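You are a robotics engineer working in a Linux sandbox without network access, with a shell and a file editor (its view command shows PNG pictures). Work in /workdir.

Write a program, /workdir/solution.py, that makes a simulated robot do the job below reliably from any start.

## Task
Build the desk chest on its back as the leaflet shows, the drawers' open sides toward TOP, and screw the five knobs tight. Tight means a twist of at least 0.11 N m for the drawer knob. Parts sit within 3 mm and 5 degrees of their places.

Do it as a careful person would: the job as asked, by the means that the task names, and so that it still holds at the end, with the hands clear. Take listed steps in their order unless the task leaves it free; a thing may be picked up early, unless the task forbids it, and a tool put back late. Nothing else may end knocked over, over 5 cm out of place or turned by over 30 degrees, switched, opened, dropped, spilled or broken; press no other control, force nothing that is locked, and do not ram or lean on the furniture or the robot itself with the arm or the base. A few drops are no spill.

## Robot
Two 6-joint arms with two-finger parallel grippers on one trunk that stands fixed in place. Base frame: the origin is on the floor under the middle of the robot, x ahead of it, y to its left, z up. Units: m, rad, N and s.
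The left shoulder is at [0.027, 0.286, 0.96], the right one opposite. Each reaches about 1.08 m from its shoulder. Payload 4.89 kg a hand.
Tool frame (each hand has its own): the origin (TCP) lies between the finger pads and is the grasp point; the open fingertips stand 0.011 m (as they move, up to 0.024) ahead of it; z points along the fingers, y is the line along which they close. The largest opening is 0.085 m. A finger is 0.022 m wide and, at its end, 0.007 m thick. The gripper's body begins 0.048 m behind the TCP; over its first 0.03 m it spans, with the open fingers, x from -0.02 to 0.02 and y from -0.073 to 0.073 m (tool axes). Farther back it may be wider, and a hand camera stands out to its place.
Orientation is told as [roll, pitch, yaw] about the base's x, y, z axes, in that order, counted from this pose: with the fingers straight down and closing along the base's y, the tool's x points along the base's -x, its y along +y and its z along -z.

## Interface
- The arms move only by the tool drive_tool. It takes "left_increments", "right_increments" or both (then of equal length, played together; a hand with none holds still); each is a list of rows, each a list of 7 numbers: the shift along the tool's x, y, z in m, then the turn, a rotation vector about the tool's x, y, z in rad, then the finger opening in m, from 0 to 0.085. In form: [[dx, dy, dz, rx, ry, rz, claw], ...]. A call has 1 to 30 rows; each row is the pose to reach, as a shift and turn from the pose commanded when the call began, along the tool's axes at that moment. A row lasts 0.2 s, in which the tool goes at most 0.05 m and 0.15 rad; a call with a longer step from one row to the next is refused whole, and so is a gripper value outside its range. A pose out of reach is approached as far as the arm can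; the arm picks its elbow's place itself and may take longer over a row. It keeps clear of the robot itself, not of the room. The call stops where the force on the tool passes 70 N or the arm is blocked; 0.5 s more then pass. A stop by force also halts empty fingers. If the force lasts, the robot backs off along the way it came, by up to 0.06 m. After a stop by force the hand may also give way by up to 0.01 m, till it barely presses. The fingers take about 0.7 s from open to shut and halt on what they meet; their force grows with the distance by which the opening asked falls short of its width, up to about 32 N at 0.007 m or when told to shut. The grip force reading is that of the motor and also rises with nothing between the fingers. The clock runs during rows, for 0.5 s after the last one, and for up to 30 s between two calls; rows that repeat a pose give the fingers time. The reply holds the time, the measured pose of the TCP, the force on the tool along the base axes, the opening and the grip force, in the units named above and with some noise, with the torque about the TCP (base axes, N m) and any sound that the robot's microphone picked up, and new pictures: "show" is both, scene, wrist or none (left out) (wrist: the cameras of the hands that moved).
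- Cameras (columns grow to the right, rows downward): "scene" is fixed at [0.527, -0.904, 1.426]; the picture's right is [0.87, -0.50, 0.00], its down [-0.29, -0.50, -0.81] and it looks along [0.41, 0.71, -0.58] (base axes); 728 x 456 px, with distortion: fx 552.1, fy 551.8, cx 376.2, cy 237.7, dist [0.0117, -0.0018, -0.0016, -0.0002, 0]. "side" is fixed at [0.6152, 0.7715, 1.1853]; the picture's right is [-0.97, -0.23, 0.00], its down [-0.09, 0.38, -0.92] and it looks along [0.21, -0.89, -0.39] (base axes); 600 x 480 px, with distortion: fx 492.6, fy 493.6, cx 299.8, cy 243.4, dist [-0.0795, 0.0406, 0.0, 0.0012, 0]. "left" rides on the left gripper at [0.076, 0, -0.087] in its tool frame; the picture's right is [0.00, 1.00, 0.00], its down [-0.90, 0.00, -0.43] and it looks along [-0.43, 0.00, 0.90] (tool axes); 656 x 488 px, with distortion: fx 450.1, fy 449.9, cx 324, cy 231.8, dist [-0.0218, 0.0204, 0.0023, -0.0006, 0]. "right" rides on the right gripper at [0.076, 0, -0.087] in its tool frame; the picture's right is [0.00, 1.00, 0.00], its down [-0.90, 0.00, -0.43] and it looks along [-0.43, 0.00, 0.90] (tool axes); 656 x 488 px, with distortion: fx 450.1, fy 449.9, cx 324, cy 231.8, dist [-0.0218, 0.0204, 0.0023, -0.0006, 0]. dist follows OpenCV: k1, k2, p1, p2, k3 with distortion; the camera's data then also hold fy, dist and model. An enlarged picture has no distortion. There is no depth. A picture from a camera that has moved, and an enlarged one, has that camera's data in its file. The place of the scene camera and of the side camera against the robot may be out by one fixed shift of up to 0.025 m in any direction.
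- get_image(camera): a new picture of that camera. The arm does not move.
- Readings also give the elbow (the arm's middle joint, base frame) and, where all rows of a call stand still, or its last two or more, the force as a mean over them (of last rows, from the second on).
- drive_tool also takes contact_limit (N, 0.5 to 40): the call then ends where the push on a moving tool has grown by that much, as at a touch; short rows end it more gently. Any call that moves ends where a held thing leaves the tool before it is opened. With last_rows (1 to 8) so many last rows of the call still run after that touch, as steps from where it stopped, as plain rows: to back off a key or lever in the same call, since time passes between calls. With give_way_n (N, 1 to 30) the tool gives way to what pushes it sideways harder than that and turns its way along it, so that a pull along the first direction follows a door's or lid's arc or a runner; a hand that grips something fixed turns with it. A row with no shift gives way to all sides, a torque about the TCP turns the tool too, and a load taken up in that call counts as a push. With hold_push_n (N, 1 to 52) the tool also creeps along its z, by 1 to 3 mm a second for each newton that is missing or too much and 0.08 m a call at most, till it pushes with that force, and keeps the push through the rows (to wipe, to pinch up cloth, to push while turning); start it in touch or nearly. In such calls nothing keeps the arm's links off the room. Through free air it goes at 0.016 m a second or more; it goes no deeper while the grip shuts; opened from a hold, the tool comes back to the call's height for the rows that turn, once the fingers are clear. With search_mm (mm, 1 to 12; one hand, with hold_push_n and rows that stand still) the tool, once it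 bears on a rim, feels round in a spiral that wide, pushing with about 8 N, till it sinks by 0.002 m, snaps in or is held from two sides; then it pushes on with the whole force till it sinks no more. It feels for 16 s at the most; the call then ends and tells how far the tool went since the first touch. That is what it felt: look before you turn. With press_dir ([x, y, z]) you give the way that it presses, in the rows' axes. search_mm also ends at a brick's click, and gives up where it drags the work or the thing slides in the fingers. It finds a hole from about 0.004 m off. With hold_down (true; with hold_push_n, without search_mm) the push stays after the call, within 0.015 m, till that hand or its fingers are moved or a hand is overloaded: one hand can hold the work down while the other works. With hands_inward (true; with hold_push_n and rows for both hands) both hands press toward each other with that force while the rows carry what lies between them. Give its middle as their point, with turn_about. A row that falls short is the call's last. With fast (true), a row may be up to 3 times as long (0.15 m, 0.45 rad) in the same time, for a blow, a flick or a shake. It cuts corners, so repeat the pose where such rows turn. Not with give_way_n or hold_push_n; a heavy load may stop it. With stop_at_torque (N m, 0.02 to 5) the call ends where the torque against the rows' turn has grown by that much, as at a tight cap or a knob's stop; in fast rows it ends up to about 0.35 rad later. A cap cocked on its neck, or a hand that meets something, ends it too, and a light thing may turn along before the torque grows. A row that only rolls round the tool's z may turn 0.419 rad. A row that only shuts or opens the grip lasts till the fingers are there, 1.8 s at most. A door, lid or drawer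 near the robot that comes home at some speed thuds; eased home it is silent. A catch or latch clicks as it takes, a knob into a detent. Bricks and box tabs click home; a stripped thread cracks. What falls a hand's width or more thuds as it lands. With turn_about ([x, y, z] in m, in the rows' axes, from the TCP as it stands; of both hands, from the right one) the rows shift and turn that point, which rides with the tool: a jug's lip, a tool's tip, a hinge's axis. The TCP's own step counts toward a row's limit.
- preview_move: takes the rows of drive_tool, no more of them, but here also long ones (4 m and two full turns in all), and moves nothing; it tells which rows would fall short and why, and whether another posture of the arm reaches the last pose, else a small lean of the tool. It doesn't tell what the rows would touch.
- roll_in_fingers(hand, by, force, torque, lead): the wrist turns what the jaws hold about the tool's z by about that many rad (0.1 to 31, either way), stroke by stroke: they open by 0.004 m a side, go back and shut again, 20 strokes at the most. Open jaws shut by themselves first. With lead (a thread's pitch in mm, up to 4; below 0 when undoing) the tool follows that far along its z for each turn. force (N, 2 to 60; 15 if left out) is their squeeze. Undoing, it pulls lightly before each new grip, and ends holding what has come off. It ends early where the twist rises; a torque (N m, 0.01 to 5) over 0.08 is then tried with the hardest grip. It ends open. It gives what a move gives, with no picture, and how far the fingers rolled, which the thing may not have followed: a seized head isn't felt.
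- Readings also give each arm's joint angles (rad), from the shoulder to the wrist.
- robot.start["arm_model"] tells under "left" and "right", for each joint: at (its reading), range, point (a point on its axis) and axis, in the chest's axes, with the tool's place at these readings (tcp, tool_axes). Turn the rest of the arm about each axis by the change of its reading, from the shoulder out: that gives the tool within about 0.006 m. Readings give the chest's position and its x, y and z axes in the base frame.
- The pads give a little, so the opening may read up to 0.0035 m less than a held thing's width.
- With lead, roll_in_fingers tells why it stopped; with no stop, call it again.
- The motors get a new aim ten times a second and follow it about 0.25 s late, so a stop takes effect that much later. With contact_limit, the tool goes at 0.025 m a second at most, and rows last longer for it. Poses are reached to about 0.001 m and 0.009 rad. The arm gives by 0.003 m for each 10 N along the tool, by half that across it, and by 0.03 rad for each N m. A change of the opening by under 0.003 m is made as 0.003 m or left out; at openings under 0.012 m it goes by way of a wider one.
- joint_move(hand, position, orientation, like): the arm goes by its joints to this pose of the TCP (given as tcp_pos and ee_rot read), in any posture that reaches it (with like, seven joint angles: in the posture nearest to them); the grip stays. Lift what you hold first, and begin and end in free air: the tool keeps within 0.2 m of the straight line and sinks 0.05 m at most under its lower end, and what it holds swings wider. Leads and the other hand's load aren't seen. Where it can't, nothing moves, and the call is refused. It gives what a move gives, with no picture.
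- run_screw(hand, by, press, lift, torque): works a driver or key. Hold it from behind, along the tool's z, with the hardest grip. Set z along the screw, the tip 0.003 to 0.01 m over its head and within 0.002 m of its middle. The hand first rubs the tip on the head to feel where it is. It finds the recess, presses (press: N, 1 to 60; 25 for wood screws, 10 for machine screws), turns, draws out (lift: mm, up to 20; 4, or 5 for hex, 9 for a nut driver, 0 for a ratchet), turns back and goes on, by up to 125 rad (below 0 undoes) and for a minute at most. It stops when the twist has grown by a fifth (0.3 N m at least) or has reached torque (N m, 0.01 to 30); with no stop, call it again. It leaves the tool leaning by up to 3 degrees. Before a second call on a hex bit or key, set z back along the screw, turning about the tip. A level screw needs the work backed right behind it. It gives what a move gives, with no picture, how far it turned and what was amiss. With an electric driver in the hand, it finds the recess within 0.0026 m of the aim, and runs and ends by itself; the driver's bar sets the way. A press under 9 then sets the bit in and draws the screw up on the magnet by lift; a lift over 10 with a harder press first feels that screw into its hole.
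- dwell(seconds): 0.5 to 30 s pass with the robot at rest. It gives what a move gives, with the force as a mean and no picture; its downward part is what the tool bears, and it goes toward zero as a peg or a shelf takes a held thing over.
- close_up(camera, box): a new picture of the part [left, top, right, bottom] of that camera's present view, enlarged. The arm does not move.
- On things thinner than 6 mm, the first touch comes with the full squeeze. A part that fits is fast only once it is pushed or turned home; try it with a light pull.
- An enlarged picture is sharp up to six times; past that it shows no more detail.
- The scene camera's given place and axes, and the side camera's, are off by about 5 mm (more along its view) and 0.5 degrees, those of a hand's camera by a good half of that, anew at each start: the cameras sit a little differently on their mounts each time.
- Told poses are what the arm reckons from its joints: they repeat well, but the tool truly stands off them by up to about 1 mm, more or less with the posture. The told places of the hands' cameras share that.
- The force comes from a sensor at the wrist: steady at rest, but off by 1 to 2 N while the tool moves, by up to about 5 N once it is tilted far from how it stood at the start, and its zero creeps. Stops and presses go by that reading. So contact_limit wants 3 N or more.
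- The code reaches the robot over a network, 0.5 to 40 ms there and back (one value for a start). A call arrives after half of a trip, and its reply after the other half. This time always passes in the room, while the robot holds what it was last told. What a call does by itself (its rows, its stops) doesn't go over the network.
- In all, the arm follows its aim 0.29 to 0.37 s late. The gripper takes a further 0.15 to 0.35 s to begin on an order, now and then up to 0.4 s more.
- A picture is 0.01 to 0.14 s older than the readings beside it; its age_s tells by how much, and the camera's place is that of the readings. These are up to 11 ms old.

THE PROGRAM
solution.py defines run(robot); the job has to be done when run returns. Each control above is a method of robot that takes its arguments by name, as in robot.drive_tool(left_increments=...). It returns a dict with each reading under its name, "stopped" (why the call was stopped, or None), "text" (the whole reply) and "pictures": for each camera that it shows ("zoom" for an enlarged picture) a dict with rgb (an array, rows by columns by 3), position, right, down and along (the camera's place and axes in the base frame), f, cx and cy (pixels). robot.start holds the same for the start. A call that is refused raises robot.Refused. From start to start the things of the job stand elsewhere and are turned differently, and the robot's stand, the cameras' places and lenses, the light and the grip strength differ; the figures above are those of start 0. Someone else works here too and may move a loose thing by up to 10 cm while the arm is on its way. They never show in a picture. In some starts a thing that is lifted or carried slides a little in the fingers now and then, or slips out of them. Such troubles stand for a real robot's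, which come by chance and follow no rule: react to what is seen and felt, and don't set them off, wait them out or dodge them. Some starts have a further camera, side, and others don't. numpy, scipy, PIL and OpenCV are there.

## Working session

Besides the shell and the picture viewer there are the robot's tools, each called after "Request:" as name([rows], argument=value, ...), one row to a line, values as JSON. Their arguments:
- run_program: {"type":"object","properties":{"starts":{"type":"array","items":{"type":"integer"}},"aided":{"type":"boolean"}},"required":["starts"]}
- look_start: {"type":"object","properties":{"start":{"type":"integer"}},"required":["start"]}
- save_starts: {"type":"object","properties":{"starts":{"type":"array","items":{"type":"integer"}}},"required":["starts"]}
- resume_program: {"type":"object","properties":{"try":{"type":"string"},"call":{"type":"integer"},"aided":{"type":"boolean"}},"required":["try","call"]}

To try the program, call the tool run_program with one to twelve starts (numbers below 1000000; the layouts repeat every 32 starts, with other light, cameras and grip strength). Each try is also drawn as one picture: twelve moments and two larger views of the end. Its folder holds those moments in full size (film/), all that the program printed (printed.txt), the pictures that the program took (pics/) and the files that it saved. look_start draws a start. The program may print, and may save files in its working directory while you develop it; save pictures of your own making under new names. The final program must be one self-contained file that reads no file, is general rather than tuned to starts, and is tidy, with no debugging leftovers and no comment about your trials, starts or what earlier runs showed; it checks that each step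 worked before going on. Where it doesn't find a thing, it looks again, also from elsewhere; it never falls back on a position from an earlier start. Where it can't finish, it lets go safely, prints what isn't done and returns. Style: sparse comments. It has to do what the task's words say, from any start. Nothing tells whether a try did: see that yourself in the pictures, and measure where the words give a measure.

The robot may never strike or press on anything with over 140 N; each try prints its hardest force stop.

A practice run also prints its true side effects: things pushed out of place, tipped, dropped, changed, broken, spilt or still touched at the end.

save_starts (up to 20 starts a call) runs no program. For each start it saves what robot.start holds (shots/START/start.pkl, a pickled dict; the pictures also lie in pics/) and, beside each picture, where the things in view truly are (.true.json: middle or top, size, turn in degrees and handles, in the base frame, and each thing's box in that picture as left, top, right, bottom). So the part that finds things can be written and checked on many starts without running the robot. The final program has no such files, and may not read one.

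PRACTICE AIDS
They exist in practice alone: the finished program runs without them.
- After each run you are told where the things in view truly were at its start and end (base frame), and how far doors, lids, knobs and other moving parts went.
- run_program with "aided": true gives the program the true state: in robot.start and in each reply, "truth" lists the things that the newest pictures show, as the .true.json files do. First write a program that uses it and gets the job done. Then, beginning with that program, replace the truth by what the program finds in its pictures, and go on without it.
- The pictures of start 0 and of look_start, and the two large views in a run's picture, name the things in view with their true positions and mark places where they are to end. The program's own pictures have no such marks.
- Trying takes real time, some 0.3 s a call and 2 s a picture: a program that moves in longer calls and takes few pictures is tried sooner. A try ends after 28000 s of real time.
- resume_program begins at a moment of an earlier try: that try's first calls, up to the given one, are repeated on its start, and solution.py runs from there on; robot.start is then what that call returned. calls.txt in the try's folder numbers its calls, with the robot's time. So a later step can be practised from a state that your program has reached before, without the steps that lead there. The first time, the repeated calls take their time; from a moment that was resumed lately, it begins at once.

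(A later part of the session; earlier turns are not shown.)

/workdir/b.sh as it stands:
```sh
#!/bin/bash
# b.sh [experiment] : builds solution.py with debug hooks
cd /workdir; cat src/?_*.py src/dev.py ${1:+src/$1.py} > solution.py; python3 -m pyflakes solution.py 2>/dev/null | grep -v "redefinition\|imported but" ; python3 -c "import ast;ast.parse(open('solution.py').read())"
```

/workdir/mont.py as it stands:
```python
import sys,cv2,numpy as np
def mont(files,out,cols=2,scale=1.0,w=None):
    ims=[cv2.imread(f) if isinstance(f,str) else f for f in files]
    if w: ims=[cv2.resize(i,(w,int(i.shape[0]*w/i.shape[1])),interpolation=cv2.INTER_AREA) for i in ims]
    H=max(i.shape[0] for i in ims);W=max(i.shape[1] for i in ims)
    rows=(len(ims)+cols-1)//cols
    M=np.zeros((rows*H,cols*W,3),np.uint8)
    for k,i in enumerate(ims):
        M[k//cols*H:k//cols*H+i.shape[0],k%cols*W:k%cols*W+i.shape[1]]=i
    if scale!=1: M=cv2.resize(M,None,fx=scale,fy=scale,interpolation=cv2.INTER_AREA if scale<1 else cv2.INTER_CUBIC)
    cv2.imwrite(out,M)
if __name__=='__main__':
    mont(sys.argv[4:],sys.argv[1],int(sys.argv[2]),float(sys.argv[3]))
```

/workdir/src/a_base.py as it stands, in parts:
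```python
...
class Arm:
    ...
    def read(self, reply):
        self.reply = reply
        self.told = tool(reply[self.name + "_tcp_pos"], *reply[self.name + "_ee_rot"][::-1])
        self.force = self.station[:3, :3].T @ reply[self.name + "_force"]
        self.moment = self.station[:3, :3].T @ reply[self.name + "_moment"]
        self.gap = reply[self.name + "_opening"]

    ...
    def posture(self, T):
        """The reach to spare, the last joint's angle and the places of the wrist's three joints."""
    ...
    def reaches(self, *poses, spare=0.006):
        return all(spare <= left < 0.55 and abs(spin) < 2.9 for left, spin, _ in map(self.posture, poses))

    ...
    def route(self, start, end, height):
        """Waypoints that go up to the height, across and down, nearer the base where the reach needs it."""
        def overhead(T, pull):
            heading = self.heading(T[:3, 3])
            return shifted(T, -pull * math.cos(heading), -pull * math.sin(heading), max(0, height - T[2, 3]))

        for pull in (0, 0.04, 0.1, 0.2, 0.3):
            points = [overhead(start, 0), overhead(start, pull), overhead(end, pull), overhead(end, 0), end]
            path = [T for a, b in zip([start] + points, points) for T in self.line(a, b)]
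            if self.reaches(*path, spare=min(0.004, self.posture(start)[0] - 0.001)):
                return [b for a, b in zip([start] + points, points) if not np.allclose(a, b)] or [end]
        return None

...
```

```bash
cd /workdir && python3 - <<'E'
s=open('src/a_base.py').read()
s=s.replace('''        for pull in (0, 0.04, 0.1, 0.2, 0.3):
            points = [overhead(start, 0), overhead(start, pull), overhead(end, pull), overhead(end, 0), end]
''','''        up, down = (next((overhead(T, pull) for pull in (0, 0.01, 0.02, 0.04) if self.reaches(overhead(T, pull), spare=0.004)),
                         overhead(T, 0.06)) for T in (start, end))
        for pull in (0, 0.1, 0.2, 0.3):
            points = [up] + [overhead(T, pull) for T in (start, end) if pull] + [down, end]
''')
s=s.replace("spare=min(0.004, self.posture(start)[0] - 0.001)","spare=min(0.003, self.posture(start)[0] - 0.001)")
open('src/a_base.py','w').write(s)
E
./b.sh x2; sed -n '/PART right side/,/PART left side/p;/PART floor/,$p' runs/018_start0/log.txt | cut -c1-175
```

```text
PART right side
  49 r t67 16 [-0.1294  0.3649  0.1243] [ 0.  -0.6 -0. ] e [ 0.1 -0.1  0.3 -2.6  2.4 -1.6] F [-0.3  1.   1.5] M [-0.07  0.1  -0.06] g 0.0343 m0.020  
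  50 r t70 8 [-0.1294  0.365   0.0884] [ 0.  -0.6 -0. ] e [ 0.1  0.  -0.6 -2.6  2.4 -1.6] F [0.3 1.1 1.6] M [-0.08  0.16 -0.07] g 0.0343 m0.022  
  51 r t70 1 [-0.1294  0.365   0.0887] [ 0.  -0.6 -0. ] e [ 0.1  0.  -0.3 -2.6  2.4 -1.6] F [0.4 1.2 1.4] M [-0.09  0.16 -0.08] g 0.0343 m0.022  
  52 r t72 1 [-0.1294  0.3651  0.0889] [-0.   -0.6   0.01] e [ 0.1  0.2 -0.2  6.5 -0.6 -0.4] F [0.6 1.3 2.1] M [-0.01  0.16 -0.03] g 0.014 m0.024  
  53 r t73 4 [-0.129   0.3647  0.1064] [-0.   -0.6   0.01] e [ 0.5 -0.3 -0.6  6.5 -0.6 -0.4] F [-0.   1.  -0.5] M [-0.08  0.11 -0.06] g 0.014 m0.023  
  54 r t75 4 [-0.1299  0.3651  0.2003] [-0.   -0.6   0.01] e [-0.4  0.1  0.3  6.5 -0.6 -0.4] F [-0.   0.8 -0.5] M [-0.06  0.09 -0.06] g 0.014 m0.013  
  55 r t79 16 [-0.02   -0.1234  0.1093] [ 0.  -0.6  0. ] e [-0.1  0.1 -0.4  0.7 -3.   0.6] F [-0.2  1.1  0.3] M [-0.06  0.14 -0.05] g 0.014 m0.201  
OVER right side right hold [-0.0199  0.     -0.0053] [ 0.     -0.5976  0.    ] truth-belief [-1.1  0.3  0. ] -90.0 0
  57 r t80 1 [-0.0201 -0.1234  0.0984] [ 0.  -0.6  0. ] e [-0.2  0.1 -0.3  0.7 -1.   0.6] F [-0.1  1.3 -0.2] M [-0.1   0.11 -0.06] g 0.014 m0.201  
  58 r t81 4 [-0.0201 -0.1234  0.0984] [ 0.  -0.6  0. ] e [-0.2  0.1 -0.3  0.7 -1.   0.6] F [-0.1  1.3 -0.1] M [-0.1   0.11 -0.07] g 0.014 m0.201  
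  59 r t83 7 [-0.0195 -0.1234  0.0925] [ 0.  -0.6  0. ] e [ 0.4  0.1 -0.2  0.7 -1.   0.6] F [-0.3  1.2  0.6] M [-0.07  0.13 -0.07] g 0.014 m0.201  
  60 r t85 5 [-0.0195 -0.1232  0.0904] [ 0.  -0.6  0. ] e [ 0.4  0.3 -0.3  0.7 -1.   0.6] F [-0.4  1.1  0. ] M [-0.07  0.09 -0.05] g 0.014 m0.201  
  61 r t86 2 [-0.0195 -0.1229  0.0896] [ 0.  -0.6 -0. ] e [ 0.4  0.6  3.9 -0.9 -5.  -0.5] F [-0.5  1.2  6.4] M [-0.09  0.18 -0.03] g 0.014 m0.201  
  62 r t87 1 [-0.0195 -0.1232  0.0896] [-0.  -0.6  0. ] e [ 0.4  0.3  1.9  4.  -5.   0.9] F [0.7 2.5 4.3] M [ 0.02  0.16 -0.07] g 0.014 m0.202  
  63 r t89 1 [-0.0195 -0.1233  0.0897] [-0.  -0.6  0. ] e [ 0.4  0.2  1.9  4.  -5.  -0.1] F [-0.1  1.3  1.4] M [-0.11  0.1  -0.07] g 0.0343 m0.202  
  64 r t90 2 [-0.0195 -0.1234  0.1273] [-0.  -0.6  0. ] e [ 0.4  0.1 -0.5  4.  -5.  -0.1] F [-0.4  1.1  0.5] M [-0.09 -0.02 -0.06] g 0.0343 m0.200  
  65 r t92 8 [-0.0721 -0.1407  0.2389] [ 0.23 -0.23  0.  ] e [ 0.2 -0.4  0.1  1.4 -3.7 -2.7] F [ 0.2 -0.   0.3] M [0.04 0.04 0.01] g 0.0343 m0.152  
DONE right side right (0, 0) left -0.1 err [-0.1  1.4 -0.3] t92
PART left side
PART floor
  92 l t129 11 [0.0111 0.3698 0.1251] [-1.57 -0.4   0.  ] e [ 0.1 -0.2  1.1  0.9 -1.3  1. ] F [ 0.3 -0.   0.5] M [0.04 0.06 0.  ] g 0.0313 m0.064  
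  93 l t132 8 [0.0112 0.3698 0.0888] [-1.57 -0.4   0.  ] e [ 0.2 -0.2 -0.2  0.9 -1.3  1. ] F [0.4 0.1 0.7] M [0.04 0.08 0.01] g 0.0313 m0.069  
  94 l t133 1 [0.0112 0.3698 0.0889] [-1.57 -0.4   0.  ] e [ 0.2 -0.2 -0.1  2.9 -1.3  1. ] F [0.3 0.1 0.8] M [0.05 0.06 0.02] g 0.0313 m0.069  
  95 l t134 1 [0.0112 0.3698 0.0889] [-1.57 -0.4   0.  ] e [ 0.1 -0.1 -0.1  2.9 -1.3  1. ] F [0.7 0.6 0.7] M [0.11 0.08 0.02] g 0.0119 m0.069  
  96 l t135 4 [0.0107 0.3701 0.107 ] [-1.57 -0.4   0.  ] e [-0.3  0.1 -0.   4.9 -1.3  2. ] F [ 0.4 -0.3 -1.5] M [0.15 0.09 0.  ] g 0.0119 m0.067  
  97 l t137 4 [-0.0155  0.3704  0.1999] [-1.57 -0.4   0.  ] e [-0.5  0.4 -0.1  4.9 -1.3  2. ] F [ 0.3 -0.8 -1.6] M [ 0.21  0.07 -0.01] g 0.0119 m0.073  
  98 l t139 8 [-0.1594  0.152   0.2091] [-1.57 -0.4   0.  ] e [ 0.1  0.3 -0.8  2.  -1.3  2. ] F [ 1.4  0.3 -0.5] M [ 0.12  0.22 -0.07] g 0.0119 m0.163  
  99 l t140 1 [-0.1592  0.1521  0.2091] [-1.57 -0.4   0.  ] e [ 0.3  0.3 -0.6  1.4 -0.9  1.4] F [ 1.3 -0.  -0.6] M [ 0.16  0.21 -0.05] g 0.0119 m0.163  
  100 l t141 1 [-0.1595  0.1512  0.2095] [-1.57 -0.4   0.  ] e [-0.  -0.6 -0.2  1.4 -0.9  1.4] F [ 0.5  0.1 -0.7] M [ 0.13  0.1  -0.01] g 0.0119 m0.162  
  101 l t142 1 [-0.1601  0.1524  0.2102] [-1.57 -0.4   0.  ] e [-0.6  0.6  0.5  1.4 -0.9  1.4] F [ 0.6 -0.3 -0.5] M [ 0.2   0.12 -0.01] g 0.0119 m0.163  
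  102 l t143 1 [-0.1588  0.1521  0.2096] [-1.58 -0.4  -0.  ] e [ 0.7  0.3 -0.1 -3.6  3.7 -7.5] F [ 0.  -0.4 -1. ] M [0.19 0.03 0.03] g 0.0119 m0.161  
  103 r t146 13 [-0.1596  0.0521  0.247 ] [-1.58  0.8  -0.01] e [-0.1 -0.2 -1.5  1.8  5.9  3.4] F [-2.1  0.9  0.5] M [-0.12 -0.27 -0.23] g 0.0316 m0.191  
  104 r t148 7 [-0.1594  0.052   0.2132] [-1.58  0.8  -0.01] e [ 0.2 -0.3 -0.3  2.8  3.8  3.2] F [-2.   0.9  0.9] M [-0.15 -0.25 -0.2 ] g 0.0316 m0.201  
  105 r t149 1 [-0.1592  0.0521  0.2126] [-1.58  0.8  -0.01] e [ 0.4 -0.2 -0.9  2.8  4.5  3.9] F [-2.1  1.   1. ] M [-0.16 -0.26 -0.21] g 0.0316 m0.200  
  106 r t150 1 [-0.1599  0.0527  0.2136] [-1.58  0.79  0.  ] e [-0.3  0.4  0.1 -2.3 -3.8 -4.7] F [-2.   1.1  0.7] M [-0.14 -0.27 -0.22] g 0.0316 m0.203  
  107 r t151 1 [-0.1593  0.0521  0.2133] [-1.58  0.79 -0.  ] e [ 0.3 -0.2 -0.2 -2.3 -2.4  1.8] F [-2.1  0.7  0.6] M [-0.09 -0.27 -0.22] g 0.0316 m0.201  
  108 r t152 1 [-0.1595  0.0521  0.2132] [-1.58  0.79 -0.  ] e [ 0.1 -0.2 -0.3 -2.3 -1.   3.2] F [-2.6  0.8  0.8] M [-0.13 -0.18 -0.2 ] g 0.0119 m0.201  
  109 l t154 1 [-0.1589  0.1516  0.2095] [-1.57 -0.4  -0.  ] e [ 0.6 -0.2 -0.2 -4.6  1.9 -4.7] F [ 0.6 -0.8  0.4] M [ 0.13  0.12 -0.01] g 0.0324 m0.161  
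  110 l t155 2 [-0.1593  0.1514  0.2496] [-1.57 -0.4  -0.  ] e [ 0.2 -0.4 -0.1 -4.6  1.9 -3.7] F [ 0.1 -0.7  0.6] M [0.14 0.04 0.  ] g 0.0324 m0.148  
  111 l t158 14 [-0.3871  0.5728  0.2992] [ 0.11  0.   -0.01] e [ 2.   1.1 -1.1 -5.3  0.  -3.5] F [ 0.3 -0.8 -0.1] M [0.11 0.04 0.01] g 0.0324 m0.353  
  112 r t160 8 [ 0.0577 -0.0507  0.1982] [-1.57  0.8  -0.  ] e [ 0.2 -0.5 -0.2 -1.   0.8  0.9] F [-2.   1.5  0.7] M [-0.29 -0.27 -0.23] g 0.0119 m0.009  
OVER floor right hold [-0.0502  0.      0.0034] [3.1416 0.7977 0.    ] truth-belief [ 0.2  1.5 -0.5] -90.0 0
  114 r t161 1 [ 0.0576 -0.0507  0.1874] [-1.57  0.8   0.  ] e [ 0.1 -0.5  0.  -1.  -0.6 -0.6] F [-2.2  0.9  0.8] M [-0.24 -0.29 -0.24] g 0.0119 m0.012  
  115 r t162 1 [ 0.0576 -0.0507  0.1874] [-1.57  0.8   0.  ] e [ 0.1 -0.5  0.  -1.  -0.6 -0.6] F [-2.   1.1  1.1] M [-0.27 -0.27 -0.22] g 0.0119 m0.012  
  116 r t163 1 [ 0.057  -0.0489  0.1873] [-1.57  0.8   0.  ] e [-0.5  1.3 -0.1 -1.  -0.6 -0.6] F [-1.9  0.9  0.8] M [-0.23 -0.25 -0.2 ] g 0.0119 m0.012  
  117 r t164 1 [ 0.0578 -0.0504  0.1872] [-1.57  0.8   0.  ] e [ 0.3 -0.2 -0.2 -1.  -0.6 -0.6] F [-2.2  1.4  0.4] M [-0.23 -0.28 -0.23] g 0.0119 m0.012  
  118 r t166 4 [ 0.0578 -0.0503  0.1874] [-1.57  0.8  -0.  ] e [ 0.3 -0.2  0.  -1.   0.8  0.9] F [-2.1  1.3  0.7] M [-0.25 -0.28 -0.22] g 0.0119 m0.011  
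  119 r t167 6 [ 0.0577 -0.0502  0.1816] [-1.57  0.8   0.  ] e [ 0.2 -0.   0.2 -1.  -0.6 -0.6] F [-1.9  1.2  1.1] M [-0.27 -0.23 -0.21] g 0.0119 m0.013  
  120 r t169 5 [ 0.0579 -0.0502  0.1796] [-1.57  0.8   0.  ] e [ 0.4 -0.   0.2 -1.  -0.6 -0.6] F [-1.5  1.2  0.9] M [-0.26 -0.24 -0.23] g 0.0119 m0.013  
  121 r t173 17 [ 0.058  -0.0502  0.0982] [-1.57  0.8   0.  ] e [ 0.5  0.   3.8  1.  -2.  -1. ] F [-3.3  1.9  6.9] M [-0.22 -0.18 -0.28] g 0.0119 m0.023  
  122 r t174 1 [ 0.0581 -0.0502  0.0982] [-1.57  0.8   0.  ] e [ 0.6  0.   1.8  1.  -0.6 -1.6] F [-2.9  1.8  4.4] M [-0.35 -0.22 -0.29] g 0.0119 m0.022  
  123 r t175 1 [ 0.0581 -0.0501  0.0973] [-1.57  0.8   0.  ] e [ 0.6  0.1  1.   1.  -0.6 -1.6] F [-2.   1.5  1. ] M [-0.22 -0.26 -0.21] g 0.0324 m0.022  
  124 r t176 2 [ 0.0578 -0.0508  0.1365] [-1.57  0.8   0.  ] e [ 0.3 -0.6  0.2  1.  -0.6 -1.6] F [-1.7  1.5  0.4] M [-0.17 -0.23 -0.19] g 0.0324 m0.019  
  125 r t182 25 [-0.0167 -0.008   0.2394] [ 0.1  -0.23  0.  ] e [-0.4 -0.4  0.6  0.5  1.2  1.3] F [-0.   0.3  0.5] M [-0.02  0.02  0.01] g 0.0324 m0.061  
DONE floor right (0, 0) left -0.2 err [ 0.4  1.  -0.7] t182
PART top
  127 r t186 14 [-0.3891 -0.3692  0.2997] [-0.11  0.    0.01] e [ 0.9 -0.7  0.4  6.1  2.9  3.8] F [0.7 0.  0.1] M [-0.    0.12  0.  ] g 0.0324 m0.352  
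```

Request:
run_program(starts=[0], aided=true)

```text
start 0: the program ran to its end; ended at 453 s after 289 calls; force stops 0; side effects: none; picture: runs/019_start0/film.png
truly, at the start (base frame, m): chest side middle [0.79, 0.32, 0.789], turned 90.0 degrees; chest side middle [0.789, 0.265, 0.789], turned -90.0 degrees; chest top middle [0.96, 0.22, 0.787], turned -90.0 degrees; chest shelf middle [1.01, 0.22, 0.787], turned -90.0 degrees; chest floor middle [0.91, 0.22, 0.787], turned -90.0 degrees; drawer divider middle [0.835, 0.21, 0.786], turned -90.0 degrees; drawer divider middle [0.835, 0.158, 0.786], turned -90.0 degrees; drawer divider middle [0.835, 0.106, 0.786], turned -90.0 degrees; chest foot middle [0.74, 0.195, 0.787], turned -90.0 degrees; chest foot middle [0.74, 0.125, 0.787], turned -90.0 degrees; small drawer middle [1.075, -0.25, 0.787], turned -55.0 degrees; small drawer middle [0.794, -0.46, 0.787], turned 157.0 degrees; small drawer middle [0.903, -0.335, 0.787], turned -67.0 degrees; wide drawer middle [1.073, -0.386, 0.787], turned -89.0 degrees; wide drawer middle [0.961, -0.44, 0.787], turned -156.0 degrees; drawer knob middle [0.785, -0.311, 0.751], turned 155.0 degrees
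truly, at the end (base frame, m): chest side middle [0.899, 0.023, 0.79], turned 90.0 degrees; chest side middle [0.899, -0.224, 0.79], turned -90.0 degrees; chest top middle [0.831, -0.1, 0.792], turned -90.0 degrees; chest shelf middle [0.894, -0.101, 0.792], turned -90.0 degrees; chest floor middle [0.957, -0.101, 0.792], turned -90.0 degrees; drawer divider middle [0.925, -0.1, 0.792], turned -90.0 degrees; drawer divider middle [0.862, -0.06, 0.792], turned -90.0 degrees; drawer divider middle [0.862, -0.141, 0.792], turned -90.0 degrees; chest foot middle [0.986, 0.023, 0.792], turned -90.0 degrees; chest foot middle [0.985, -0.224, 0.792], turned -90.0 degrees; small drawer middle [1.075, -0.25, 0.787], turned -55.0 degrees; small drawer middle [0.794, -0.46, 0.787], turned 157.0 degrees; small drawer middle [0.903, -0.335, 0.787], turned -67.0 degrees; wide drawer middle [1.073, -0.386, 0.787], turned -89.0 degrees; wide drawer middle [0.961, -0.44, 0.787], turned -156.0 degrees; drawer knob middle [0.785, -0.311, 0.751], turned 155.0 degrees
5 drawers
DONE right side right (0, 0) left 0.8 err [-0.9  1.3 -0.8] t96
DONE left side left (0, 0) left -0.7 err [-0.7  0.6  0.2] t128
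DONE floor right (0, 0) left 0.1 err [-0.8  2.  -1.2] t186
DONE top left (0, 0) left -0.7 err [-0.1  1.1 -0.6] t226
DONE shelf left (0, 0) left -1.0 err [-0.1  1.1 -0.5] t270
DONE right divider right (0, 0) left -0.2 err [-1.1  2.2 -1.3] t308
DONE left divider left (0, 0) left -0.4 err [-0.6  0.6 -0.5] t347
DONE lower divider left (0, 0) left -0.4 err [-0.6  1.1 -0.5] t380
DONE right foot right (0, 0) left -0.2 err [-1.4  1.6 -1.3] t419
DONE left foot left (0, 0) left -0.1 err [-0.2  0.6 -0.3] t453
```

```bash
cd /workdir && sed -n '/PART shelf/,/OVER shelf/p' runs/019_start0/log.txt | cut -c1-175; grep OVER runs/019_start0/log.txt | cut -c1-150
ls runs/019_start0/*.png | tail -22 | head -20 > tmp/l.txt; python3 mont.py tmp/a.png 5 0.57 $(ls runs/019_start0/0*_over_*.png runs/019_start0/0*_in_*.png)
```

```text
PART shelf
  152 l t232 23 [0.1064 0.3448 0.1265] [ 1.44  0.69 -0.21] e [-0.6 -0.2  0.7 -3.5  1.8 -0.6] F [ 1.3 -1.1  1. ] M [ 0.23  0.19 -0.08] g 0.0324 m0.005  
  153 l t235 8 [0.1065 0.345  0.0907] [ 1.44  0.69 -0.21] e [-0.5  0.  -0.1 -1.7  0.   0.7] F [ 1.3 -0.5  0.2] M [ 0.09  0.18 -0.1 ] g 0.0324 m0.008  
  154 l t236 1 [0.1064 0.345  0.0906] [ 1.44  0.69 -0.21] e [-0.6  0.  -0.2 -1.5  1.5 -0.6] F [ 1.4 -0.7  0.3] M [ 0.13  0.19 -0.11] g 0.0324 m0.008  
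  155 l t237 1 [0.1077 0.3455 0.0905] [ 1.44  0.69 -0.21] e [ 0.7  0.5 -0.3 -1.5  1.5  1.4] F [ 1.3 -1.4  0.3] M [ 0.19  0.18 -0.08] g 0.0324 m0.007  
  156 l t237 1 [0.1071 0.3445 0.0909] [ 1.44  0.68 -0.21] e [ 0.1 -0.5  0.1  4.9 -3.2  0.6] F [ 1.7 -1.1  0.3] M [ 0.16  0.24 -0.12] g 0.0324 m0.008  
  157 l t238 1 [0.1063 0.345  0.0911] [ 1.44  0.69 -0.21] e [-0.7  0.   0.3 -1.7  0.   0.7] F [ 2.4 -1.   0.7] M [ 0.2   0.31 -0.2 ] g 0.0324 m0.009  
  158 l t240 1 [0.1035 0.3451 0.0906] [ 1.46  0.7  -0.18] e [-3.5  0.1 -0.3 -4.1 21.9  5.9] F [-5.1 -0.3  2.6] M [ 0.16  0.88 -0.07] g 0.0127 m0.008  
  159 l t241 4 [0.1058 0.3449 0.1079] [ 1.44  0.69 -0.21] e [-0.4 -0.1 -0.9 -1.5  1.5 -0.6] F [ 0.4 -1.4 -0.6] M [ 0.31  0.11 -0.02] g 0.0119 m0.007  
  160 l t243 5 [0.0466 0.345  0.2004] [ 1.44  0.69 -0.21] e [-0.4  0.   0.4  0.4  1.3  1.4] F [ 1.7 -0.4 -0.7] M [ 0.19  0.25 -0.16] g 0.0119 m0.054  
  161 l t247 11 [-0.0061  0.0254  0.1979] [ 1.57  0.71 -0.  ] e [-0.6  0.4  0.7 -3.5 -2.  -0.4] F [ 0.7 -0.1 -0.8] M [ 0.16  0.14 -0.06] g 0.0119 m0.013  
OVER shelf left hold [0.025  0.     0.0022] [0.     0.7016 0.    ] truth-belief [0.3 0.7 0.6] -90.0 0
OVER right side right hold [-0.0201  0.     -0.0046] [ 0.    -0.601  0.   ] truth-belief [-1.9  0.8 -0. ] -90.0 0
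OVER left side left hold [-0.0001  0.     -0.0048] [ 0.     -0.3044  0.    ] truth-belief [-0.9 -0.3  0.9] 90.0 180
OVER floor right hold [-0.0505  0.      0.0037] [3.1416 0.8025 0.    ] truth-belief [-0.3  0.9 -0.7] -90.0 0
OVER top left hold [ 0.0002  0.     -0.0003] [0.     0.4011 0.    ] truth-belief [0.2 1.3 0.2] -90.0 0
OVER shelf left hold [0.025  0.     0.0022] [0.     0.7016 0.    ] truth-belief [0.3 0.7 0.6] -90.0 0
OVER right divider right hold [-0.0003  0.      0.0072] [ 0.    -0.295  0.   ] truth-belief [-2.1  1.5 -0.9] -90.0 1
OVER left divider left hold [-0.0006  0.      0.0067] [ 0.     -0.3074  0.    ] truth-belief [-0.4  0.4  0.4] -90.0 0
OVER lower divider left hold [0.0007 0.     0.0074] [ 0.     -0.5984  0.    ] truth-belief [-0.6  0.4  0.7] -90.0 1
OVER right foot right hold [-0.001   0.     -0.0015] [ 0.    -0.304  0.   ] truth-belief [-2.1  1.2 -0.1] -90.0 1
OVER left foot left hold [ 0.      0.     -0.0011] [ 0.     -0.5994  0.    ] truth-belief [-0.2  0.4  0.8] -90.0 1
```

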